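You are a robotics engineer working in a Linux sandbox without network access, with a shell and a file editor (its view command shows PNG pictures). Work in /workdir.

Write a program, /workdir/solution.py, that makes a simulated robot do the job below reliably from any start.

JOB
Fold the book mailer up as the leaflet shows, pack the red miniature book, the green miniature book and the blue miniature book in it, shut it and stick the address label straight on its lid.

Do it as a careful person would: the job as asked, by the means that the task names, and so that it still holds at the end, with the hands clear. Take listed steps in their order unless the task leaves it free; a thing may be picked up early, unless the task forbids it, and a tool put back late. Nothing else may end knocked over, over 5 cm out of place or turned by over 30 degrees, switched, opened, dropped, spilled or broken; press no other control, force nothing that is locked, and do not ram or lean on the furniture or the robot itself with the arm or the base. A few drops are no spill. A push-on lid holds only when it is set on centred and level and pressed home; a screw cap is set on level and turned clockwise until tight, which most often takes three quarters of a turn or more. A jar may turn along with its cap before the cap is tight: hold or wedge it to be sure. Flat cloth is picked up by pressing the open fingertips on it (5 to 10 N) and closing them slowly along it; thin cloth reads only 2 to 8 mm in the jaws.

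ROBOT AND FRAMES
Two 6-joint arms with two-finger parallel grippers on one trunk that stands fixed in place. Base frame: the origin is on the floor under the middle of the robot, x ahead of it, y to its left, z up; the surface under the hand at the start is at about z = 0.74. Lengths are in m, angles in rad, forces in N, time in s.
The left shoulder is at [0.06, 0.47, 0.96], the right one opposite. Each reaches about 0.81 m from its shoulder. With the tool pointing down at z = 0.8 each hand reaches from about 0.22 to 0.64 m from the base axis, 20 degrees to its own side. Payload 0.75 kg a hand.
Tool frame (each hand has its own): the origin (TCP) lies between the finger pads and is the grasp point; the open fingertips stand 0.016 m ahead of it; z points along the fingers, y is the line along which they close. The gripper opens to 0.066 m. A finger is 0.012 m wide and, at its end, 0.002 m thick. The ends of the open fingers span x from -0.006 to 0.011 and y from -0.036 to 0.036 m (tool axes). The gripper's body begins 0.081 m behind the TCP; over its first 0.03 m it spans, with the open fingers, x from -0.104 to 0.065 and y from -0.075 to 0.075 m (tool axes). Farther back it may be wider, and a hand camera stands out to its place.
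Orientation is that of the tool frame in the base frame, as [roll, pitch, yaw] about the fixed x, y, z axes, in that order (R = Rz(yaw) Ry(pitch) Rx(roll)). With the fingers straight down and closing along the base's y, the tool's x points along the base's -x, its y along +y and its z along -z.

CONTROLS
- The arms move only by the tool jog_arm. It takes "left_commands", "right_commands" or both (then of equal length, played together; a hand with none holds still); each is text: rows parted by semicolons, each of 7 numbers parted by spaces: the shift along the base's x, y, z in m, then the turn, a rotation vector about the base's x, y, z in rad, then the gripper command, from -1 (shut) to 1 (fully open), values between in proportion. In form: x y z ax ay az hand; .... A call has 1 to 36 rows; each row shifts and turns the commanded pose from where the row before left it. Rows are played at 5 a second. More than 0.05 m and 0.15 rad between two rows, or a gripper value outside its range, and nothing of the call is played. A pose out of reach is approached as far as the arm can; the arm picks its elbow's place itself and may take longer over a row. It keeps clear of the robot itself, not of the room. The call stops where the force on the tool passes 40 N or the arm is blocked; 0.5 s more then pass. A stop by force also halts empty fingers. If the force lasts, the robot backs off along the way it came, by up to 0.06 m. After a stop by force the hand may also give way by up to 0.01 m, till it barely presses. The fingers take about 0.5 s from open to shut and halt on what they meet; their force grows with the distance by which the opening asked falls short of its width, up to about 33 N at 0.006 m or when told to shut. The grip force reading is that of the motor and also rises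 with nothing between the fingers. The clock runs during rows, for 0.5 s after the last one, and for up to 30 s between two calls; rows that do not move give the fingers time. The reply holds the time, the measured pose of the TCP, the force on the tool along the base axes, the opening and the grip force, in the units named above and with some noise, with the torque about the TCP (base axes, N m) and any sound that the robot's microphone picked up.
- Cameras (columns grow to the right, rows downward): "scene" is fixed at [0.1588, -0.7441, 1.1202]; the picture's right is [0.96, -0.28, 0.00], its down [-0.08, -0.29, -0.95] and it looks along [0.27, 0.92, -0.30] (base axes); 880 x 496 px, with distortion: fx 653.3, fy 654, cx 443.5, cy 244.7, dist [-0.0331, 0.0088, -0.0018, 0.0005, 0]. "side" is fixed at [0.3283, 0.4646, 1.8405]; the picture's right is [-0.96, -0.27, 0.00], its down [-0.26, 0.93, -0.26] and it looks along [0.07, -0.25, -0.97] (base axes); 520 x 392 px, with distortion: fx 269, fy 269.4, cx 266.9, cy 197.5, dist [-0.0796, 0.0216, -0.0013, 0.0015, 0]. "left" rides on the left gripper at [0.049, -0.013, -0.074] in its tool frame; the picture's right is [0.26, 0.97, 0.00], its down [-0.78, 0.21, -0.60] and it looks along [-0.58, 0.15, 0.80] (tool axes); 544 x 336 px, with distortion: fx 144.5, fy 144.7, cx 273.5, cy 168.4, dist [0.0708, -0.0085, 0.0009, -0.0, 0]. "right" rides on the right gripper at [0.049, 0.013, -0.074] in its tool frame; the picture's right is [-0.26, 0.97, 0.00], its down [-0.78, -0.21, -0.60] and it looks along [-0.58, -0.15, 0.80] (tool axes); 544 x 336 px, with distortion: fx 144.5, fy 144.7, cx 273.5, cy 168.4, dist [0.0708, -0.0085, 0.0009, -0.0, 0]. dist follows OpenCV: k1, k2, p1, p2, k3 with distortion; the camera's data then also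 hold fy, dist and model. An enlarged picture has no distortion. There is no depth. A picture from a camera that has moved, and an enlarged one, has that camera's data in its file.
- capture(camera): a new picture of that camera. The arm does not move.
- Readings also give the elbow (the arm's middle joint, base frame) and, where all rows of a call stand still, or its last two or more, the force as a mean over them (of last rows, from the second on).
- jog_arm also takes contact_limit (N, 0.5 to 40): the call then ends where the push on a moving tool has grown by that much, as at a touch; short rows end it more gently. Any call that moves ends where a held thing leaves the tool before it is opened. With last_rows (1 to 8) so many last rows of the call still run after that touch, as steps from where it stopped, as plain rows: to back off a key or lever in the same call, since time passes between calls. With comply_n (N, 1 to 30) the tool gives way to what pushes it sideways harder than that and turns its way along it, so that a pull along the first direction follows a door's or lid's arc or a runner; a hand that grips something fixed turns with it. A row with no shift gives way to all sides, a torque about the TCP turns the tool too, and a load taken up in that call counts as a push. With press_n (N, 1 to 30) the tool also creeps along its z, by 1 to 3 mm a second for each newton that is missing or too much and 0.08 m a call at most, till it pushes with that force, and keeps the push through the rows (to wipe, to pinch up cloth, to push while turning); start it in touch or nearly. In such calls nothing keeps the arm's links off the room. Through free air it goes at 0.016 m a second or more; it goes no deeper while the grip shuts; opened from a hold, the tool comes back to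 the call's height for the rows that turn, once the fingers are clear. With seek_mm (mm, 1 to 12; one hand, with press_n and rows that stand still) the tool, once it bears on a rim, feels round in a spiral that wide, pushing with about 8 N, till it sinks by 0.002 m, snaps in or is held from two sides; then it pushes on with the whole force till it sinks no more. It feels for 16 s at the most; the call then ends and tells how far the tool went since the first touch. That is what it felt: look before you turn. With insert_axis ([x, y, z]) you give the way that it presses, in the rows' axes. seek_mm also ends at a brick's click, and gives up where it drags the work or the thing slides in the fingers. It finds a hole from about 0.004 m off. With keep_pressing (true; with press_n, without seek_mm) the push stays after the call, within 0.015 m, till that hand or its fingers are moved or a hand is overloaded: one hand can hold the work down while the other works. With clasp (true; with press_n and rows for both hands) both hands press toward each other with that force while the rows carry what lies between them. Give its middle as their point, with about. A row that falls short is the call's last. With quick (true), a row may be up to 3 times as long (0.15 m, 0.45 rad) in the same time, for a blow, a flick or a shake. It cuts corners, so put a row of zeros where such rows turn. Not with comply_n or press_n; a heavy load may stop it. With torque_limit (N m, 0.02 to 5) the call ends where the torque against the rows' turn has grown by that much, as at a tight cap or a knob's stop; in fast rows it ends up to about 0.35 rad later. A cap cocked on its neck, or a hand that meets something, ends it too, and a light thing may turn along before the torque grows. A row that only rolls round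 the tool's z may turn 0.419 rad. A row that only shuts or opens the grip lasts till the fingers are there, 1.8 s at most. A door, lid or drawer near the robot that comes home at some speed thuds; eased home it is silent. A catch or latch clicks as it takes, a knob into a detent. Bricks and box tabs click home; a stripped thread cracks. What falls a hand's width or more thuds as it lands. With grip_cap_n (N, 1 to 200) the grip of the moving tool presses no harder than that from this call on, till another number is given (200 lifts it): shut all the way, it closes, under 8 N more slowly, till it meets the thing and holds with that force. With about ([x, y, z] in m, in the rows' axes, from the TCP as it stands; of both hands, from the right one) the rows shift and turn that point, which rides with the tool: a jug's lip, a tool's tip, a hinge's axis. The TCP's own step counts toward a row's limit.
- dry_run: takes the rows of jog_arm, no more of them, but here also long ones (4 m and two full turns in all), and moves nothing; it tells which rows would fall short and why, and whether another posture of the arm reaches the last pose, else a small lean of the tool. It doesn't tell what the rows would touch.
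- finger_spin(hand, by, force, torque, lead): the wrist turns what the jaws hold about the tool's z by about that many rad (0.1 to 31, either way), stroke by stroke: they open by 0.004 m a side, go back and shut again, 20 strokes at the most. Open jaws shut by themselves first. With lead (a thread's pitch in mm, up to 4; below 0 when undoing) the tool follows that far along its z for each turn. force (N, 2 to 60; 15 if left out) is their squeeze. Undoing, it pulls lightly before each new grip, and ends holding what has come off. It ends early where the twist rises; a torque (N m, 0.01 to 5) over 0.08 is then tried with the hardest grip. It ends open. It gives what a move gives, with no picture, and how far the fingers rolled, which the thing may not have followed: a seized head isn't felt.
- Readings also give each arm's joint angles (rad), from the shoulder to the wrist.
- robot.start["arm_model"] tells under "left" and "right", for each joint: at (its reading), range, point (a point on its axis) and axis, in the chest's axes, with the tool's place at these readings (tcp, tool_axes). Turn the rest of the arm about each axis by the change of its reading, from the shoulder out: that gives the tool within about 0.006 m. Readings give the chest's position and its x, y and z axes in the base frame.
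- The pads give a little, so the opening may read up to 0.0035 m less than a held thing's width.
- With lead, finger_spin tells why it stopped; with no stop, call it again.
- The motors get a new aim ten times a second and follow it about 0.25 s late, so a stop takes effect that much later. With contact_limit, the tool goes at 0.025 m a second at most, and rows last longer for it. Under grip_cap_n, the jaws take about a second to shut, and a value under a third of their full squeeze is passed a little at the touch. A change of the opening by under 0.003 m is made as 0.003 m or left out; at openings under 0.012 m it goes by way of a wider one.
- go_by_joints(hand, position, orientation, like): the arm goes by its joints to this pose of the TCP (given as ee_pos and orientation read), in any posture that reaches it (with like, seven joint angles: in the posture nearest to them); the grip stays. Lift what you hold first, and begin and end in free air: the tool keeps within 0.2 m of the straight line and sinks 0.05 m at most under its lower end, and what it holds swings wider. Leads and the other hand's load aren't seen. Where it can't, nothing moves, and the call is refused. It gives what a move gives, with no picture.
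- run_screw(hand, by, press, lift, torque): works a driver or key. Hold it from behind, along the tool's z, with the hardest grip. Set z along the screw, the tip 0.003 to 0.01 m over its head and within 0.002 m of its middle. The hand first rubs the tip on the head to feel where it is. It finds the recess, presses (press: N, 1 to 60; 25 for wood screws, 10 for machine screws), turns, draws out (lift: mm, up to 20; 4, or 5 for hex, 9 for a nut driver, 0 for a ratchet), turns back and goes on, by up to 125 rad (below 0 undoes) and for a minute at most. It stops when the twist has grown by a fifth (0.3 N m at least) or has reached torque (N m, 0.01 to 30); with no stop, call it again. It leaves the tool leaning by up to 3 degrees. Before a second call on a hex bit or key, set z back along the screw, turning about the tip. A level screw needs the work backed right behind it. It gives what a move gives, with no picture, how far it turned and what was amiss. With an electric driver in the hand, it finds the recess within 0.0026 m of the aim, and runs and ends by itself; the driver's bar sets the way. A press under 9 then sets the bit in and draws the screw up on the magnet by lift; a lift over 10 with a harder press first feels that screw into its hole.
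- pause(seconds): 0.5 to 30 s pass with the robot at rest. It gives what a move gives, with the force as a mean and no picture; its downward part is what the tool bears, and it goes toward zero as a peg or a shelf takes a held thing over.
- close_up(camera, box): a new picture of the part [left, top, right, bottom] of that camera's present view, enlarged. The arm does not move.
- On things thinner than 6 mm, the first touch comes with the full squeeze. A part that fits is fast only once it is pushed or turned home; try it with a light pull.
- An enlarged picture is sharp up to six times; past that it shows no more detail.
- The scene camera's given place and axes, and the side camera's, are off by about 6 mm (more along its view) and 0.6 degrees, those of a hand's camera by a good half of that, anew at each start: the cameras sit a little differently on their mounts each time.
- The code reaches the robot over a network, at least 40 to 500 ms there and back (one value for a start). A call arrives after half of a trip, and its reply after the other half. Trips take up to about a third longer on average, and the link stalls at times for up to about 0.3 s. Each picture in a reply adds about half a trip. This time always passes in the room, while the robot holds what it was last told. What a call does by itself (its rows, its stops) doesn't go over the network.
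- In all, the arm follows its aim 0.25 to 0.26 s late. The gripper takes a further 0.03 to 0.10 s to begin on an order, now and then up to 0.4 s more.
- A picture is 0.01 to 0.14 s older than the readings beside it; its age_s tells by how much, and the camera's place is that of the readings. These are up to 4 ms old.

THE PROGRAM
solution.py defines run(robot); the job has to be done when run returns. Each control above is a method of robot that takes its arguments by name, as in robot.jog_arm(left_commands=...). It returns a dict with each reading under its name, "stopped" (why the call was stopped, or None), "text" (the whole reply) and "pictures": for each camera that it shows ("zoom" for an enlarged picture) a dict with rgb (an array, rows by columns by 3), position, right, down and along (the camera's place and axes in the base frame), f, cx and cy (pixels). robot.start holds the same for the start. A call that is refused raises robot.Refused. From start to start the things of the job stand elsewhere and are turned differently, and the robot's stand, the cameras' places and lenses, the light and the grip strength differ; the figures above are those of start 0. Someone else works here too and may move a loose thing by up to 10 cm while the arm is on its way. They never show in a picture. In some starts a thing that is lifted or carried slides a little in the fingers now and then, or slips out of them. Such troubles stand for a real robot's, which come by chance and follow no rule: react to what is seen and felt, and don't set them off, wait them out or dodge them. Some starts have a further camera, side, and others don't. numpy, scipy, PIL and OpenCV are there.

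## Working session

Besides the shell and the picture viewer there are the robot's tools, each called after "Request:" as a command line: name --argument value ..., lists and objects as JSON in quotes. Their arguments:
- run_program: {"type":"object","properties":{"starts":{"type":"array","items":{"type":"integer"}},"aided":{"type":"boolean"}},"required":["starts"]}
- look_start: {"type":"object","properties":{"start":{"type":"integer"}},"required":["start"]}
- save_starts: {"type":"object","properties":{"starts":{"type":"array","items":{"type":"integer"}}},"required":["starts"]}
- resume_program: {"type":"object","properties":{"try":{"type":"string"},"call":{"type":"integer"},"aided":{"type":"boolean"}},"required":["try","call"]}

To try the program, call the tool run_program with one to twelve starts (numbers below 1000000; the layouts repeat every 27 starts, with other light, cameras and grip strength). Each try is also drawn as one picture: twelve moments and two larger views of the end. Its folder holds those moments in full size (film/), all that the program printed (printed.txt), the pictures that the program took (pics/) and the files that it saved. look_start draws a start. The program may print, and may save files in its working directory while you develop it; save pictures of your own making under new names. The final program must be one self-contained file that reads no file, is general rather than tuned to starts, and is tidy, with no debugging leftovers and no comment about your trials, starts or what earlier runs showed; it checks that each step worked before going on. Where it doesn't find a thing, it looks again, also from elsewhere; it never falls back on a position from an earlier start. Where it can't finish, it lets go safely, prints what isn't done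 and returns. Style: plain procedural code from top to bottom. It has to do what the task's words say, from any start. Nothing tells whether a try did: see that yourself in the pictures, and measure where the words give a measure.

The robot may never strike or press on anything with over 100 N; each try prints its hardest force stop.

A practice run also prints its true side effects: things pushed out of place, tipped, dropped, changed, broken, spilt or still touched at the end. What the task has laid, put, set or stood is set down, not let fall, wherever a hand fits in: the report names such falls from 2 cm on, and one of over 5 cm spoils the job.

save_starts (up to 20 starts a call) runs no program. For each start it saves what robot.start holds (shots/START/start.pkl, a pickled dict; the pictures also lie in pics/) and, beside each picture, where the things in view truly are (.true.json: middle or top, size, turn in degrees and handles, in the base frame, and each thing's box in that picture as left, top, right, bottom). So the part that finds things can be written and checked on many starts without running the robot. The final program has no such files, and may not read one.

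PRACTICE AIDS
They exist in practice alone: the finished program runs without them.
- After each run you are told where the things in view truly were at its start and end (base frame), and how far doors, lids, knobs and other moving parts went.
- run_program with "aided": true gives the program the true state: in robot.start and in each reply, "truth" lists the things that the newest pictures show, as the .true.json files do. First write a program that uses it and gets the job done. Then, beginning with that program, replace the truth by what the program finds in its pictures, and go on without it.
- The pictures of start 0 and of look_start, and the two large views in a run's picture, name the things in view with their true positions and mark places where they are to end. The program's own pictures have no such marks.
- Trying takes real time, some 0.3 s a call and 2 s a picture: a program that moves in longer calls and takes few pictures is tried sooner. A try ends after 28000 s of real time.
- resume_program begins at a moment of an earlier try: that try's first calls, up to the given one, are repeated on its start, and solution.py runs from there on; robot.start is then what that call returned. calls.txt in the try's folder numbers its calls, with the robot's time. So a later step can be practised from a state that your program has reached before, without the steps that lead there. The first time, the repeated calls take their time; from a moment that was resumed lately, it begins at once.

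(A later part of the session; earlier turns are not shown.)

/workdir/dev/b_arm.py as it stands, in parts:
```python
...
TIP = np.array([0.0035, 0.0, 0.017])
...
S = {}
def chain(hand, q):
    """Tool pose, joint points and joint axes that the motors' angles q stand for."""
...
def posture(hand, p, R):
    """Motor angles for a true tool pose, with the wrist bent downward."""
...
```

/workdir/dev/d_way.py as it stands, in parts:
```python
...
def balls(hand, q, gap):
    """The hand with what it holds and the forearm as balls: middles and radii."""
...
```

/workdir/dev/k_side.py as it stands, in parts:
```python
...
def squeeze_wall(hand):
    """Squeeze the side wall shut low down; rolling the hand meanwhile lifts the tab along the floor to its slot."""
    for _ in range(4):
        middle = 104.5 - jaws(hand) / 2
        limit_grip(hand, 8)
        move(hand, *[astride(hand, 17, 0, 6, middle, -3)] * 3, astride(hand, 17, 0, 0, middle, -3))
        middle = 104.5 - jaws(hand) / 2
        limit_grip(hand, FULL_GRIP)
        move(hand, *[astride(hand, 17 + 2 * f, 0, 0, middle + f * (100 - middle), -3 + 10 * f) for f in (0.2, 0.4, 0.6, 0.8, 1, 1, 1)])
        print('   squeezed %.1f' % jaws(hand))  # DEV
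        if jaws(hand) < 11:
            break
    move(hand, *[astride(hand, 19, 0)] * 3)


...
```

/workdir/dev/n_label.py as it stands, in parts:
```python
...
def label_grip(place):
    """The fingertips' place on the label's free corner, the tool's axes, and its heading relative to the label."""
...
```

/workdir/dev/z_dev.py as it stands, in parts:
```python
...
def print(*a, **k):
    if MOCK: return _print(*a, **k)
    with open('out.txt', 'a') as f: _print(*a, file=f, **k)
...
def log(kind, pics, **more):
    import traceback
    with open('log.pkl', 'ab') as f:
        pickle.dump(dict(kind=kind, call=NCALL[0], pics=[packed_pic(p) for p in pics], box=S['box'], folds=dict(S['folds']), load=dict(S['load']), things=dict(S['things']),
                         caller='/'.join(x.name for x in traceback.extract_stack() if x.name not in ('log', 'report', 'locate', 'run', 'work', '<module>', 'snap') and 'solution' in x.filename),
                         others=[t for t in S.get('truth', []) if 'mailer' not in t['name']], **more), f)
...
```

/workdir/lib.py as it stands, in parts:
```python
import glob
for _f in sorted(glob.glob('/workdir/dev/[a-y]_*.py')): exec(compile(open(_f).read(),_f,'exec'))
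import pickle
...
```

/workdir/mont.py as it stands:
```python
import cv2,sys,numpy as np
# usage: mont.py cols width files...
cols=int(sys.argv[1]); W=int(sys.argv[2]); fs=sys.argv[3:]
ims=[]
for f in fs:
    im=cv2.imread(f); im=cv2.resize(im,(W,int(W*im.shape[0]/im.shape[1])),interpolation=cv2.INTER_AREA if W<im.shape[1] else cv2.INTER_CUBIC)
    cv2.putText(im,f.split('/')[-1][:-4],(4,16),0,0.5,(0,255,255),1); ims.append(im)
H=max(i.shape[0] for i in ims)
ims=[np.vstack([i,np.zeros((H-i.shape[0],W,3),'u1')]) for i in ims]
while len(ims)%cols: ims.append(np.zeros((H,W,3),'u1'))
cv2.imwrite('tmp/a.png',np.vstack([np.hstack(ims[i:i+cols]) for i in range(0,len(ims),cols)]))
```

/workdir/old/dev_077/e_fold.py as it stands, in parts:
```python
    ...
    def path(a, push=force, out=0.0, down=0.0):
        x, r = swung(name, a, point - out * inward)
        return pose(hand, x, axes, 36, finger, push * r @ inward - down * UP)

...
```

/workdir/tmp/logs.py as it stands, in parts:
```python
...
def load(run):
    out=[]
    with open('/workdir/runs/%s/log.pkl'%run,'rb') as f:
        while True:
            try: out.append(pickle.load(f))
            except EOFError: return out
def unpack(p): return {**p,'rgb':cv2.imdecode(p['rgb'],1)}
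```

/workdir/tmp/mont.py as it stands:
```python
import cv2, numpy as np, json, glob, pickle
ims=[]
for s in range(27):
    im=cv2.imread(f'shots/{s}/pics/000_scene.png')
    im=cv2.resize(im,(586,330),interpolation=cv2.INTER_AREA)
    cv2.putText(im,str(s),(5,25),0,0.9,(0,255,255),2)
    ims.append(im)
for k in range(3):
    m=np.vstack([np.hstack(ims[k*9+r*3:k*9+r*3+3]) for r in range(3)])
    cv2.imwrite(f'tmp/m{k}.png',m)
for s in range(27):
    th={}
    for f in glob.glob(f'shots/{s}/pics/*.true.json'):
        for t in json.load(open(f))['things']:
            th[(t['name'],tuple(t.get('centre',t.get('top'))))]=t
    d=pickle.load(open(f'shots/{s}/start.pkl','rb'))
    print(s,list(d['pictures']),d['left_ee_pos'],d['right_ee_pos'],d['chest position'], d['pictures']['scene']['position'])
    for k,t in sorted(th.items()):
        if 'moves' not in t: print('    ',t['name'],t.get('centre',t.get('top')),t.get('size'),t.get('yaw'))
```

```bash
cd /workdir && sed -n '/>> pack the red/,$p' runs/104_start70/out.txt | grep -v "^    ~.*\(lay_book\|look_in\)" | cut -c1-170 | head -50; echo ------; sed -n '/>> stick the label/,$p' runs/104_start74/out.txt | cut -c1-170 | head -24
```

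```text
>> pack the red book [330, 551s] 382,76,-90 B89 F88 LW-7 RW-14
   plan pack_stances left 40 None
   grip 53.2
   tight route left -2.5897660293561775 [49.3  9.1]
   grip 53.2
   book red [29.2  2.2  1. ] [[32, 0, 10, 1]]
   book red [55.2  3.7  1.5] [[58, 2, 10, 1]]
   book red [60.6  4.9  1.9] [[63, 3, 10, 2]]
>> pack the green book [373, 606s] 382,74,-90 B89 F90 LW-7 L5 RW-15
   plan pack_stances left 41 None
   grip 53.2
   grip 53.2
   book green [-24.8   2.2   0.1] [[63, 3, 10, 2], [-25, 1, 10, 1]]
   book green [-55.3   5.3  -3.7] [[63, 3, 10, 2], [-56, 5, 10, -4]]
   book green [-58.3   5.1  -3.5] [[63, 3, 10, 2], [-59, 5, 10, -4]]
>> pack the blue book [415, 667s] 381,76,-90 B89 F89 LW-7 L4 RW-15
   plan pack_stances left 40 None
   grip 53.2
   grip 53.2
   book blue [2.4 0.2 0.8] [[63, 3, 10, 2], [-59, 5, 10, -4], [2, -1, 10, 1]]
   book red [60.9  5.   1.5] [[64, 3, 10, 2], [-58, 5, 10, -4], [2, -1, 10, 1]]
   book green [-58.2   6.3  -4.4] [[63, 3, 10, 2], [-59, 5, 10, -4], [2, -1, 10, 1]]
>> fold the left wing in [448, 710s] 380,76,-90 B89 F90 LW-7 L5 RW-15
   plan wing_stances left 45 None
    ~ 453 fold_wing/steady_front/c m[1,-1,0] n176 s0.60  | e[2,-3,0] 
    ~ 461 fold_wing/pinch_flap/c m[-1,1,-1] n54 s0.62  | e[1,0,-1] 
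    ~ 470 fold_wing m[0,-3,2] n328 s0.59 LW105 L4 | e[1,-4,1] 
>> fold the right wing in [470, 758s] 376,75,-89 B89 F89 LW105 RW-15
   plan wing_stances right 32 None
    ~ 474 fold_wing/steady_front/c m[-1,-1,0] n193 s0.69  | e[0,-4,1] 
    ~ 482 fold_wing/pinch_flap/c m[1,2,1] n99 s0.77  | e[1,0,1] 
    ~ 491 fold_wing m[0,-3,-1] n341 s0.66 RW105 L3 | e[1,-3,0] 
>> shut the lid [491, 800s] 375,75,-90 B91 F88 LW105 RW105
   plan lid_stances left 21 None
    ~ 497 close_lid/set_wing/c m[-2,-1,0] n269 s0.67  | e[0,-4,0] 
    ~ 505 close_lid/press_wall/c m[1,0,0] n229 s0.57  | e[0,-3,0] 
   on wall [98.1 -5.2 65.3]
    ~ 516 close_lid/crease_tuck/c m[0,2,0] n128 s0.57  | e[0,-1,0] 
   tuck turned 2.2
    ~ 522 close_lid/crease_tuck m[1,1,-1] n161 s0.53 L2 | e[0,-3,0] 
    ~ 528 close_lid/set_wing/c m[0,0,-1] n93 s0.47  | e[1,-3,-1] 
    ~ 539 close_lid/shut_lid/c m[0,2,1] n117 s0.57 L3 | e[1,-1,0] 
   corner [ 0.4  1.3 -1.3] [-2.8 -0.6 -3.2]
   led in [-2.9 -0.7  5.5] [ 2.8  7.6 -8.6]
   lid pressed [ 17.6 -15.9  75.5]
    ~ 565 close_lid m[2,-8,3] n397 s0.84 L82 | e[1,-4,0] 
>> press the lid home [565, 912s] 372,74,-88 B91 F89 LW90 L82 RW90 T90
   plan home_stances left 51 None
    ~ 568 press_home/c m[1,1,0] n303 s0.84  | e[1,-3,0] T=99(-8)
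   lid pressed [ 17.3 -15.   77.2]
------
>> stick the label on [586, 975s] 395,85,-91 B91 F89 LW90 L85 RW89 T88
   plan label_stances right 27 None
   label grip 179 -0.36
   TEXT 589 ["right hand out of reach, approached as far as the arm can: row 15 (row 15: the arm would meet the robot's body; short by"]
   STOP 589 take_label:2285 the right hand falls short {'right': 17} ('r', [403, -102, 93], [6.0, -2.9, 1.5], [-15, 26, 164, 113, 73, -99])
trying to stick the label on: the right hand falls short
   TEXT 592 ["right hand out of reach, approached as far as the arm can: row 1 (row 1: the arm would meet the robot's body; short by 0"]
   STOP 592 back_off:2455 the right hand falls short {'right': 3} ('r', [407, -104, 94], [2.9, 0.3, -12.6], [-17, 26, 165, 112, 73, -99])
the right hand, backing off: the right hand falls short
    ~ 596 look_afresh m[0,1,0] n404 s0.77 tilt0 L84 LW84 RW81 | e[0,0,0] RW=89(-8)
>> press the lid home [596, 995s] 396,85,-91 B91 F89 LW84 L84 RW81 T88
   plan home_stances left 53 None
    ~ 599 press_home/c m[1,0,0] n310 s0.85  | e[1,0,0] L=91(-7)
   lid pressed [ 19.9 -20.6  62.9]
    ~ 605 press_home m[-1,-1,0] n384 s0.76 L85 | e[0,-1,0] RW=89(-8)
>> stick the label on #2 [605, 1007s] 395,86,-91 B91 F89 LW84 L85 RW81 T88
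   plan label_stances right 27 None
   label grip 179 -0.36
   TEXT 608 ["right hand out of reach, approached as far as the arm can: row 15 (row 15: the arm would meet the robot's body; short by"]
   STOP 608 take_label:2285 the right hand falls short {'right': 17} ('r', [406, -102, 92], [5.0, -3.5, 3.4], [-16, 26, 164, 113, 73, -99])
trying to stick the label on: the right hand falls short
   TEXT 611 ["right hand out of reach, approached as far as the arm can: row 1 (row 1: the arm would meet the robot's body; short by 0"]
   STOP 611 back_off:2455 the right hand falls short {'right': 3} ('r', [410, -104, 95], [3.1, -0.1, -12.9], [-17, 25, 165, 112, 72, -99])
the right hand, backing off: the right hand falls short
```

```bash
cd /workdir && grep -E "STOP|tight" runs/104_start75/out.txt | cut -c1-200; sed -n '/>> pack the red/,/>> pack the green/p' runs/104_start78/out.txt | cut -c1-190; grep -E "^(36[7-9]|58[89])" runs/104_start75/calls.txt | cut -c1-200 | head -3; grep -h -E "^589" runs/104_start74/calls.txt | cut -c1-100;  grep -h -E "squeezed|stroke|top pressed" runs/104_start{69,70,71,72,73,74,75,76,77,78,93}/out.txt | sed -E 's/top pressed ([0-9]+\.[0-9])[0-9]*.*/u\1|/; s/ +/ /g; s/squeezed/q/; s/stroke/s/' | tr -d '\n'
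```

```text
   STOP 369 lay_book:1928 stopped in row 8 (left hand): th {'left': 40} ('l', [493, 237, 115], [10.9, 2.1, 1.4], [-11, 35, 76, -5, 55, -154])
   STOP 396 lay_book:1928 stopped in row 8 (left hand): th {'left': 41} ('l', [491, 241, 112], [13.5, 1.2, 0.2], [-11, 36, 75, -4, 55, -154])
   STOP 421 lay_book:1928 stopped in row 9 (left hand): th {'left': 41} ('l', [489, 242, 114], [11.5, 2.4, 0.0], [-11, 36, 75, -4, 56, -155])
>> pack the red book [392, 652s] 388,91,-90 B88 F89 LW-14 RW-18
   plan pack_stances left 47 None
   grip 0.0
trying to pack the red book: the book is not in the hand
    ~ 410 look_afresh m[0,0,0] n375 s0.70 tilt0 L5 LW-13 RW-18 | e[0,-2,0] 
>> pack the red book #2 [410, 680s] 388,91,-90 B88 F89 LW-13 L5 RW-18
   plan pack_stances left 47 None
   STOP 423 take_book:1897 stopped in row 3 (left hand): th {'left': 3} ('l', [225, 73, 29], [6.3, -4.3, -3.5], [29, 36, 94, -19, 60, -48])
trying to pack the red book: stopped in row 3 (left hand): the force on the tool passed its limit at 53 N (the readings are from after the stop); the commanded pose is now the measured one
    ~ 430 look_afresh m[58,2,23] n327 s0.76 tilt0 L2 LW-8 RW-20 | e[0,0,-1] LW=-14(+6)
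>> pack the red book #3 [430, 712s] 390,33,-67 B90 F91 LW-8 RW-20
   plan pack_stances left 17 None
   grip 53.1
   grip 53.1
    ~ 451 pack_book/lay_book m[-1,0,0] n186 s0.80  | e[-1,0,-1] 
    ~ 461 k_book/seat_book/look_in m[-1,1,0] n207 s0.69  | e[-2,1,0] 
   book red [26.8  1.7  0.6] [[26, 1, 10, 1]]
    ~ 469 k_book/seat_book/look_in m[2,0,0] n246 s0.81  | e[-1,1,0] 
   book red [51.9  2.4  1. ] [[53, 2, 10, 0]]
    ~ 477 k_book/seat_book/look_in m[0,0,0] n245 s0.79  | e[-1,1,-1] 
   book red [59.   2.8  1.2] [[61, 3, 10, 1]]
>> pack the green book [478, 778s] 391,32,-67 B89 F91 LW-8 L4 RW-17
367 736.2 s jog_arm
368 737.4 s jog_arm
369 744.8 s jog_arm
589 984.7 s jog_arm
 q 9.4 s 8 u103.9| q 9.5 s 8 u103.5| q 10.4 s 8 u100.2| q 10.4 s 8 u99.8| q 9.4 s 8 u100.9| q 9.5 s 8 u102.5| q 9.2 s 8 u102.3| q 9.5 s 8 u102.1| q 9.9 s 8 u100.8| q 12.0 q 9.7 s 8 u100.4| q 9.0 s 8 u103.5| q 9.4 s 8 u103.4| q 9.5 s 8 u105.0| q 10.0 s 8 u101.8| q 9.5 s 8 u100.4| q 9.5 s 8 u101.0| q 9.5 s 8 u99.8| q 9.8 s 8 u102.5| q 9.5 s 8 u102.0| q 9.9 s 8 u102.0| q 9.5 s 8 u100.9| q 9.5 s 8 s 12 u100.8|
```

```bash
cd /workdir && grep -h "   book" runs/10[01]_start*/out.txt | cut -c1-120 | tail -22; cat tmp/moves.py | head -20; ls runs/104_start63/ | tr '\n' ' '
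```

```text
   book red [59.5  8.3  4.3] [[61, 9, 10, 3], [-67, 8, 10, -1], [-7, 1, 10, 0]]
   book green [-64.9   9.3  -0.7] [[61, 9, 10, 3], [-67, 8, 10, -1], [-7, 1, 10, 0]]
   book green [-58.   12.2   0.6] [[61, 9, 10, 3], [-61, 10, 10, 0], [-7, 2, 10, 0]]
import sys,glob,pickle,numpy as np
for d in sorted(glob.glob('runs/094_start*')+glob.glob('runs/102_start*')):
    f=open(d+'/log.pkl','rb'); first={}; out=[]
    while True:
        try: e=pickle.load(f)
        except EOFError: break
        if e['kind']=='find' and e['result'] is not None and e['z']>.765 and ('take_' in e['caller'] or 'start_job' in e['caller']):
            c=e['colour']; r=e['result']
            if c in first and np.linalg.norm(r[:2]-first[c][:2])>.008: out.append('%s@%d %.0fmm'%(c,e['call'],1000*np.linalg.norm(r[:2]-first[c][:2])))
            first[c]=r
        if e['kind']=='locate' and e['caller'].endswith('confirm') and np.linalg.norm((e['fit'][0]-e['box'])[:2])>.012: out.append('box@%d %.0fmm'%(e['call'],1000*np.linalg.norm((e['fit'][0]-e['box'])[:2])))
    print(d[5:],out)
calls.txt ck_033.pkl ck_102.pkl ck_189.pkl ck_219.pkl ck_231.pkl ck_242.pkl ck_287.pkl ck_340.pkl ck_389.pkl film film.png log.pkl out.txt pics printed.txt solution.py 
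```

```bash
cd /workdir && cat tmp/logs.py | head -20; ls runs/104_start78/pics | awk -F_ '$1>=392 && $1<=440' | grep png | tr '\n' ' '; python3 - <<'EOF'
import pickle,numpy as np
np.set_printoptions(precision=3,suppress=True,linewidth=200)
f=open('/workdir/runs/104_start78/log.pkl','rb'); i=0
while True:
    try: e=pickle.load(f)
    except EOFError: break
    if 385<=e['call']<=445 or 520<=e['call']<=560: print(i,e['call'],e['kind'],e['caller'][-30:],e.get('colour'),e.get('result'),e.get('z'),[ (np.round(t['centre'],3).tolist(),t.get('yaw'),t.get('tilt')) for t in e['others'] if t['name']=='miniature book'][-3:] if e['kind']=='find' else '')
    i+=1
EOF
```

```text
import pickle,cv2,numpy as np
def load(run):
    out=[]
    with open('/workdir/runs/%s/log.pkl'%run,'rb') as f:
        while True:
            try: out.append(pickle.load(f))
            except EOFError: return out
def unpack(p): return {**p,'rgb':cv2.imdecode(p['rgb'],1)}
393_left.png 394_right.png 402_left.png 403_zoom.png 406_left.png 407_zoom.png 409_left.png 410_right.png 439_zoom.png 440_zoom.png 48 392 locate roll_flap None None None 
49 394 find e_book/see_book/find_rectangle red [ 0.447  0.306 -0.025] 0.768 [([0.442, 0.308, 0.76], -1.0, 0), ([0.439, 0.416, 0.76], 2.0, 0), ([0.436, 0.524, 0.76], 5.0, 0)]
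50 410 locate look_afresh None None None 
51 414 find _books/see_book/find_rectangle red [ 0.454  0.303 -0.022] 0.756 [([0.446, 0.308, 0.76], -1.0, 0), ([0.439, 0.416, 0.76], 2.0, 0), ([0.436, 0.524, 0.76], 5.0, 0)]
52 416 find e_book/see_book/find_rectangle red [ 0.451  0.306 -3.154] 0.768 [([0.446, 0.308, 0.76], -1.0, 0), ([0.439, 0.416, 0.76], 2.0, 0), ([0.436, 0.524, 0.76], 5.0, 0)]
53 418 find e_book/see_book/find_rectangle red [ 0.45   0.306 -3.16 ] 0.768 [([0.446, 0.308, 0.76], -1.0, 0), ([0.439, 0.416, 0.76], 2.0, 0), ([0.436, 0.524, 0.76], 5.0, 0)]
54 430 locate look_afresh None None None 
55 434 find _books/see_book/find_rectangle red [ 0.454  0.303 -0.001] 0.756 [([0.446, 0.308, 0.76], -1.0, 0), ([0.439, 0.416, 0.76], 2.0, 0), ([0.436, 0.524, 0.76], 5.0, 0)]
56 438 find e_book/see_book/find_rectangle red [ 0.451  0.306 -0.016] 0.768 [([0.446, 0.308, 0.76], -1.0, 0), ([0.439, 0.416, 0.76], 2.0, 0), ([0.436, 0.524, 0.76], 5.0, 0)]
71 523 locate pack_book/seat_book/look_in None None None 
72 524 find at_book/look_in/find_rectangle green [ 0.37   0.088 -1.215] 0.759 [([0.414, -0.021, 0.751], 115.0, 0), ([0.366, 0.091, 0.751], -69.0, 0), ([0.436, 0.524, 0.76], 5.0, 0)]
73 526 find e_book/see_book/find_rectangle blue [ 0.44   0.522 -3.065] 0.768 [([0.414, -0.021, 0.751], 115.0, 0), ([0.366, 0.091, 0.751], -69.0, 0), ([0.436, 0.524, 0.76], 5.0, 0)]
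74 544 locate look_afresh None None None 
75 548 find _books/see_book/find_rectangle blue [ 0.444  0.524 -3.057] 0.756 [([0.414, -0.021, 0.751], 115.0, 0), ([0.366, 0.091, 0.751], -69.0, 0), ([0.437, 0.525, 0.76], 5.0, 0)]
76 555 locate ing/carry/steady_front/confirm None None None 
```

```bash
cd /workdir && sed -n 1897p runs/104_start78/solution.py; sed -n 1928p runs/104_start75/solution.py; ls runs/104_start78/pics | grep png | awk -F_ '$1+0>=385 && $1+0<=445' | tr '\n' ' '; sed -n 392,432p runs/104_start78/calls.txt | tr '\n' ';'; python3 - <<'EOF'
import sys; sys.path.insert(0,'/workdir/tmp')
from logs import *
L=load('104_start78')
ims=[unpack(L[i]['pics'][0])['rgb'] for i in (49,52,53,56)]
ims=[cv2.resize(im,(544,336)) for im in ims]
cv2.imwrite('/workdir/tmp/a.png',np.vstack([np.hstack(ims[:2]),np.hstack(ims[2:])])[...,::-1])
for i in (49,52,53,56): print(np.degrees(L[i]['pics'][0]['q']['left']).round())
EOF
```

```text
    move(hand, at(-depth), speed=0.04)
        go({hand: in_mailer(hand, u, 100, 0)})
385_right.png 390_left.png 391_right.png 393_left.png 394_right.png 402_left.png 403_zoom.png 406_left.png 407_zoom.png 409_left.png 410_right.png 439_zoom.png 440_zoom.png 442_left.png 392 652.7 s close_up;393 659.8 s jog_arm;394 659.8 s capture;395 661.1 s jog_arm;396 662.1 s jog_arm;397 663.2 s jog_arm;398 664.2 s jog_arm;399 665.0 s jog_arm;400 668.5 s jog_arm;401 669.3 s jog_arm;402 670.0 s jog_arm;403 671.4 s jog_arm;404 672.1 s jog_arm;405 672.9 s jog_arm;406 674.0 s jog_arm;407 674.8 s go_by_joints;408 680.9 s jog_arm;409 680.9 s close_up;410 681.0 s close_up;411 686.0 s jog_arm;412 686.0 s capture;413 688.1 s jog_arm;414 688.2 s capture;415 692.8 s jog_arm;416 692.8 s capture;417 699.3 s jog_arm;418 699.3 s capture;419 700.6 s jog_arm;420 701.6 s jog_arm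;421 702.6 s jog_arm;422 703.5 s jog_arm;423 704.9 s jog_arm;424 706.2 s jog_arm;425 707.0 s jog_arm;426 708.1 s jog_arm;427 708.9 s go_by_joints;428 712.0 s jog_arm;429 712.1 s close_up;430 712.2 s close_up;431 717.1 s jog_arm;432 717.2 s capture;[ 13.  21. 108.  24.  51.  89.]
[ 12.  21. 107.  24.  52.  89.]
[ 30.  29.  93. -16.  69. -49.]
[ 14.  22. 107.  24.  51.  89.]
```

View /workdir/tmp/a.png

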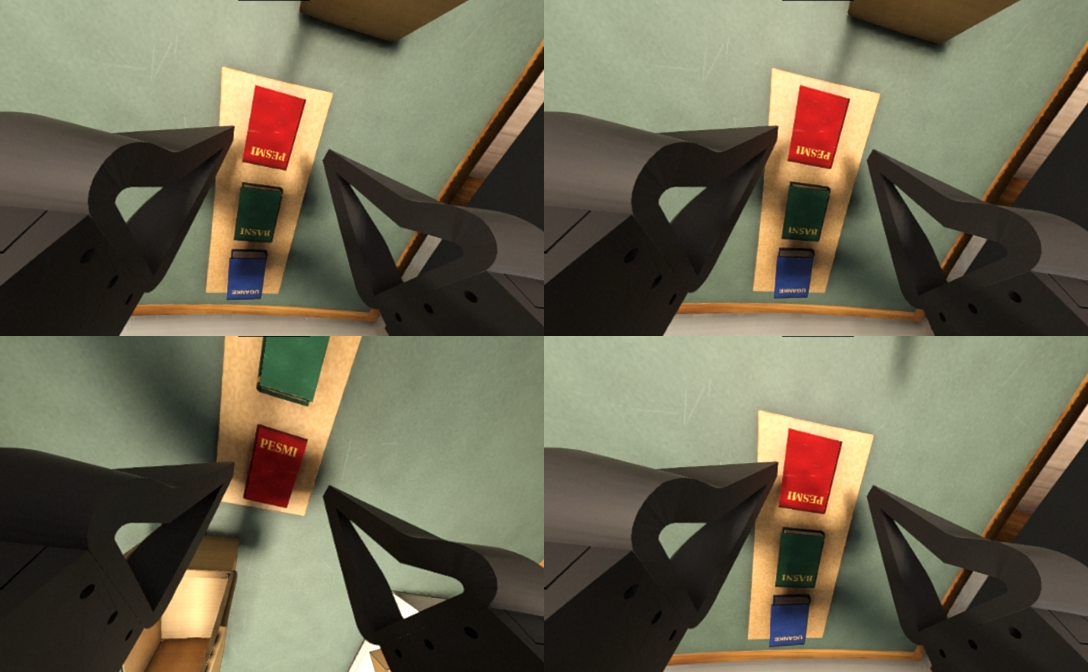

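```bash
cd /workdir && ls runs/104_start75/film; python3 - <<'EOF'
import sys; sys.path.insert(0,'/workdir/tmp')
from logs import *
import glob,json
L=load('104_start75')
for i,e in enumerate(L):
    if 355<=e['call']<=450: print(i,e['call'],e['kind'],e['caller'][-30:],e.get('colour'),None if e.get('result') is None else e['result'].round(3),np.degrees(e['pics'][0]['q']['left']).round())
names={}
for e in L:
    for t in e['others']: names[t['name']]=t
for n,t in names.items(): print(n,{k:v for k,v in t.items() if k in('centre','size','yaw')})
EOF
python3 mont.py 2 550 runs/104_start75/pics/000_side.png runs/104_start75/pics/000_scene.png 2>&1 | tail -1
```

```text
00_0s.png
01_51s.png
02_88s.png
03_147s.png
04_233s.png
05_325s.png
06_522s.png
07_684s.png
08_851s.png
09_1049s.png
10_1228s.png
11_1449s.png
45 357 locate roll_flap None None [ 16.  -5. 122.  25.  59. -90.]
46 359 find e_book/see_book/find_rectangle red [ 0.59   0.497 -0.963] [   2.   32.   89.  -15.   47. -136.]
47 380 locate look_afresh None None [ 16.  -5. 122.  25.  59. -89.]
48 384 find _books/see_book/find_rectangle red [ 0.597  0.5   -0.962] [  6. -15. 118.  -2.  70.   5.]
49 386 find e_book/see_book/find_rectangle red [ 0.591  0.499 -0.964] [   2.   32.   88.  -15.   47. -136.]
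50 407 locate look_afresh None None [ 16.  -6. 123.  25.  59. -88.]
51 411 find _books/see_book/find_rectangle red [ 0.597  0.501 -0.979] [  7. -15. 118.  -2.  69.   6.]
52 413 find e_book/see_book/find_rectangle red [ 0.591  0.5   -0.971] [   1.   32.   88.  -15.   47. -137.]
53 432 locate look_afresh None None [ 16.  -6. 123.  25.  59. -88.]
54 436 find _books/see_book/find_rectangle red [ 0.595  0.502 -0.965] [  7. -15. 118.  -2.  69.   6.]
55 438 find e_book/see_book/find_rectangle red [ 0.589  0.5   -0.965] [   2.   32.   88.  -15.   47. -136.]
56 450 locate pack_book/lay_book None None [  60.   30.   90.  -21.   54. -111.]
miniature book {'centre': [0.368, 0.085, 0.751], 'size': [0.054, 0.078, 0.016], 'yaw': -92.0}
address label {'centre': [0.366, 0.082, 0.804], 'size': [0.06, 0.08, 0.0], 'yaw': -92.0}
label feeder {'centre': [0.414, -0.32, 0.777], 'size': [0.12, 0.118, 0.075], 'yaw': -55.0}
book board {'centre': [0.502, 0.431, 0.746], 'size': [0.12, 0.32, 0.012], 'yaw': 128.0}
```

```bash
cd /workdir && cat mont.py; ls runs/104_start75/pics | head -5; python3 mont.py 2 600 runs/104_start75/film/08_851s.png runs/104_start75/film/07_684s.png; python3 - <<'EOF'
import sys; sys.path.insert(0,'/workdir/tmp')
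from logs import *
L=load('104_start75')
a=cv2.imread('/workdir/runs/104_start75/film/08_851s.png'); a=cv2.resize(a,(544,int(544*a.shape[0]/a.shape[1])))
b=cv2.resize(unpack(L[46]['pics'][0])['rgb'],(544,336))[...,::-1]
h=max(a.shape[0],336); pad=lambda x:np.pad(x,((0,h-x.shape[0]),(0,0),(0,0)))
cv2.imwrite('/workdir/tmp/a.png',np.hstack([pad(a),pad(b)]))
EOF
```

```text
import cv2,sys,numpy as np
# usage: mont.py cols width files...
cols=int(sys.argv[1]); W=int(sys.argv[2]); fs=sys.argv[3:]
ims=[]
for f in fs:
    im=cv2.imread(f); im=cv2.resize(im,(W,int(W*im.shape[0]/im.shape[1])),interpolation=cv2.INTER_AREA if W<im.shape[1] else cv2.INTER_CUBIC)
    cv2.putText(im,f.split('/')[-1][:-4],(4,16),0,0.5,(0,255,255),1); ims.append(im)
H=max(i.shape[0] for i in ims)
ims=[np.vstack([i,np.zeros((H-i.shape[0],W,3),'u1')]) for i in ims]
while len(ims)%cols: ims.append(np.zeros((H,W,3),'u1'))
cv2.imwrite('tmp/a.png',np.vstack([np.hstack(ims[i:i+cols]) for i in range(0,len(ims),cols)]))
000_left.json
000_left.png
000_right.json
000_right.png
000_scene.json
```

View /workdir/tmp/a.png

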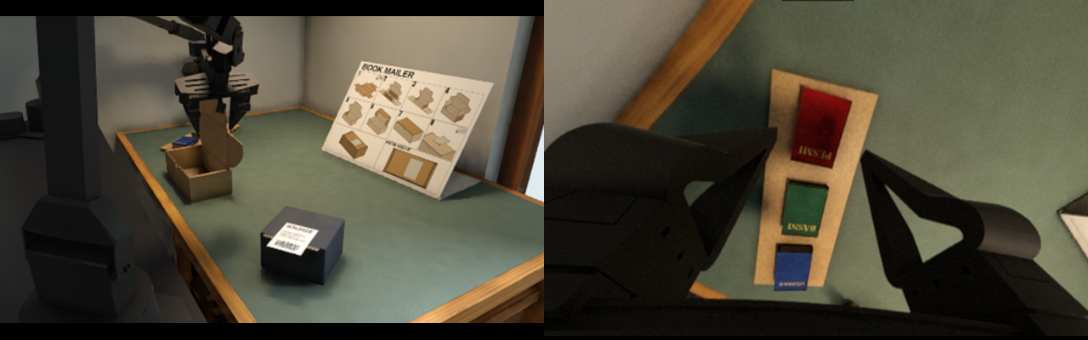

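```bash
cd /workdir && python3 - <<'EOF'
import cv2,json,numpy as np,glob
def proj(j,P):
    R=np.array([j['right'],j['down'],j['along']]); c=(np.array(P)-j['position'])@R.T; x=c[:,:2]/c[:,2:]
    k=j.get('dist',[0]*5); r2=(x*x).sum(1,keepdims=True); x=x*(1+k[0]*r2+k[1]*r2*r2)
    return x*[j['f'],j.get('fy',j['f'])]+[j['cx'],j['cy']]
out=[]
for run in ['104_start75','104_start78','104_start70','104_start74']:
    d='runs/%s/pics/000_'%run
    im=cv2.imread(d+'scene.png'); j=json.load(open(d+'scene.json'))
    if 'camera' in j and isinstance(j['camera'],dict): j=j['camera']
    im=np.clip(im*1.5,0,255).astype('u1')
    for y in (.6,.7,.8):
        p=proj(j,[[x,y,.74] for x in np.linspace(.1,.9,9)]).astype(int); cv2.polylines(im,[p],False,(0,255,255),1); cv2.putText(im,str(y),tuple(p[0]-[25,0]),0,.35,(0,255,255))
    for x in (.7,.8,.9):
        p=proj(j,[[x,y,.74] for y in np.linspace(-.1,.8,9)]).astype(int); cv2.polylines(im,[p],False,(255,0,255),1)
    out.append(cv2.resize(im[40:330,200:880],None,fx=.85,fy=.85))
cv2.imwrite('tmp/a.png',np.vstack([np.hstack(out[:2]),np.hstack(out[2:])]))
EOF
```

```text
(no output)
```

View /workdir/tmp/a.png

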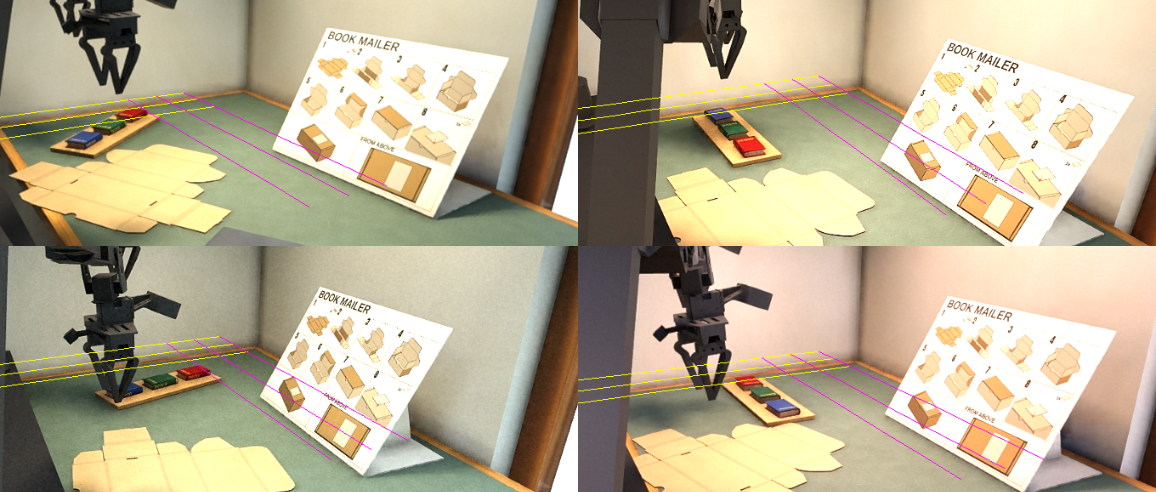

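```bash
cd /workdir && cat > tmp/env.py <<'EOF'
import glob,pickle,re,sys
src=re.sub(r'.*# (DEV|TIDY)\n','',''.join(open(f).read() for f in sorted(glob.glob('/workdir/dev/[a-y]_*.py'))))
exec(compile(src,'sol','exec'))
np.set_printoptions(precision=3,suppress=True,linewidth=200)
def ck(run,n=None):
    fs=sorted(glob.glob('/workdir/runs/%s/ck_*.pkl'%run)); f=fs[-1] if n is None else [x for x in fs if int(x[-7:-4])<=n][-1]
    S.clear(); S.update(pickle.load(open(f,'rb'))); return f
EOF
python3 - <<'EOF'
exec(open('/workdir/tmp/env.py').read())
ck('104_start75',380)
m,r=balls('left',np.radians([-11,35,76,-5,55,-154]),.054); k=np.argmax(m[:,1]+r); print('75: max y',(m[:,1]+r).max(),m[k],'max x',(m[:,0]+r).max())
ck('104_start74',586)
q=np.radians([-15,26,164,113,73,-99]); p,R,pts,ax=chain('right',q); print(p,pts,S['model']['right']['range'].T*57.3,sep='\n')
m,r=balls('right',q,.024); print(np.c_[m,r][10:])
for d in sorted(glob.glob('/workdir/runs/10[24]_start*')+glob.glob('/workdir/runs/094_start*')):
    run=d.split('/')[-1]
    for f in sorted(glob.glob(d+'/ck_*.pkl'))[:1]:
        S.clear(); S.update(pickle.load(open(f,'rb')))
        c,R,h=label_grip(S['things']['label']['place']); 
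        q=posture('right',c-R@TIP-.045*R[:,2],R); pts=chain('right',q)[2]
        print(run[4:],S['things']['label']['place']*[1,1,57.3],h,round(np.degrees(np.arcsin(-R[2,2]))),np.degrees(q).round().astype(int),(pts[4]-pts[1]))
EOF
```

```text
75: max y 0.6601760923128779 [0.555 0.649 0.966] max x 0.6485890149445079
[ 0.295 -0.351  0.838]
[[ 0.06  -0.47   0.912]
 [ 0.06  -0.47   0.96 ]
 [ 0.239 -0.518  1.204]
 [ 0.205 -0.509  1.007]
 [ 0.188 -0.504  0.908]
 [ 0.244 -0.424  0.871]]
[[-175.013 -104.008    2.    -175.013 -105.008 -175.013]
 [ 175.013   70.005  178.013  175.013  126.009  175.013]]
[[ 0.228 -0.418  0.813  0.025]
 [ 0.235 -0.41   0.84   0.025]
 [ 0.241 -0.402  0.868  0.025]
 [ 0.247 -0.395  0.895  0.025]
 [ 0.254 -0.387  0.922  0.025]
 [ 0.244 -0.44   0.804  0.011]
 [ 0.274 -0.403  0.933  0.011]
 [ 0.2   -0.415  0.807  0.011]
 [ 0.231 -0.378  0.937  0.011]
 [ 0.197 -0.371  0.869  0.027]
 [ 0.276 -0.454  0.874  0.033]
 [ 0.304 -0.47   0.872  0.033]
 [ 0.221 -0.439  0.883  0.05 ]
 [ 0.195 -0.488  0.903  0.038]
 [ 0.239 -0.518  1.204  0.032]
 [ 0.232 -0.516  1.162  0.032]
 [ 0.225 -0.514  1.12   0.032]
 [ 0.217 -0.512  1.078  0.032]
 [ 0.21  -0.51   1.036  0.032]
 [ 0.203 -0.508  0.994  0.032]
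 [ 0.196 -0.506  0.953  0.032]]
start28 [  0.336  -0.32  -53.822] 176 12 [-14  46 103  42 101 -66] [ 0.4   -0.102 -0.091]
start31 [   0.386   -0.334 -122.364] 176 15 [ -24   34  158  101   79 -103] [ 0.142 -0.062 -0.077]
start32 [  0.33   -0.311 -63.184] 176 12 [-18  42 114  50  96 -71] [ 0.351 -0.114 -0.09 ]
start33 [  0.264  -0.259 -60.397] 176 12 [-10  37 128  51  88 -74] [ 0.299 -0.054 -0.089]
start36 [   0.391   -0.253 -104.325] 176 12 [-11  36 145  99  77 -90] [ 0.217 -0.042 -0.093]
start39 [  0.259  -0.363 -72.925] 179 12 [-34  37 129  38  90 -83] [ 0.25  -0.166 -0.089]
start48 [  0.382  -0.346 -55.661] 176 12 [-17  51  90  46 108 -64] [ 0.437 -0.136 -0.092]
start52 [   0.313   -0.279 -116.186] 179 36 [ -2  -1 168 106  51 -74] [ 0.122 -0.004  0.01 ]
start54 [   0.404   -0.264 -103.605] 176 12 [-12  36 142  93  80 -87] [ 0.232 -0.051 -0.091]
start56 [  0.359  -0.297 -87.687] 176 12 [-21  37 132  67  83 -79] [ 0.264 -0.103 -0.091]
start57 [   0.359   -0.329 -105.144] 176 12 [-33  36 147  77  78 -92] [ 0.173 -0.113 -0.091]
start58 [   0.385   -0.331 -122.705] 176 15 [ -24   34  158  102   79 -104] [ 0.141 -0.061 -0.077]
start62 [   0.32    -0.329 -109.591] 179 24 [-31  20 159  75  67 -85] [ 0.142 -0.085 -0.037]
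start63 [   0.391   -0.253 -104.606] 176 12 [-11  36 145 100  77 -90] [ 0.215 -0.041 -0.093]
start64 [  0.276  -0.305 -79.496] 179 12 [-26  36 137  54  84 -86] [ 0.234 -0.112 -0.089]
start65 [  0.376  -0.343 -86.617] 176 12 [-27  38 126  56  83 -78] [ 0.279 -0.143 -0.09 ]
start67 [  0.306  -0.293 -56.529] 176 12 [-13  42 113  46  96 -72] [ 0.362 -0.081 -0.09 ]
start68 [  0.406  -0.262 -87.102] 176 12 [-13  39 126  73  83 -72] [ 0.307 -0.071 -0.092]
start63 [   0.391   -0.253 -104.1  ] 176 12 [-11  36 145  99  77 -90] [ 0.218 -0.042 -0.092]
start69 [  0.356  -0.263 -94.111] 176 12 [-16  35 141  81  79 -88] [ 0.231 -0.066 -0.089]
start70 [  0.318  -0.353 -94.924] 176 12 [-39  36 140  59  80 -86] [ 0.19  -0.156 -0.092]
start71 [   0.364   -0.324 -110.861] 176 12 [-32  36 151  87  78 -98] [ 0.16 -0.1  -0.09]
start72 [  0.404  -0.3   -82.19 ] 176 12 [-16  41 117  60  89 -69] [ 0.338 -0.099 -0.091]
start73 [   0.333   -0.32  -102.182] 176 12 [-32  36 149  70  75 -93] [ 0.169 -0.105 -0.092]
start74 [   0.345   -0.285 -122.035] 179 21 [ -14   26  167  120   74 -106] [ 0.112 -0.028 -0.049]
start75 [  0.383  -0.346 -55.217] 176 12 [-17  51  90  45 108 -63] [ 0.438 -0.136 -0.089]
start76 [  0.316  -0.318 -66.796] 176 12 [-20  40 120  47  91 -73] [ 0.323 -0.115 -0.089]
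start77 [  0.262  -0.338 -80.416] 176 30 [-30  16 146  44  70 -73] [ 0.2   -0.115 -0.014]
start78 [   0.354   -0.314 -109.016] 176 12 [ -30   36  152   86   78 -103] [ 0.157 -0.092 -0.088]
start93 [  0.26   -0.361 -72.88 ] 179 12 [-33  37 129  38  90 -84] [ 0.249 -0.165 -0.089]
```

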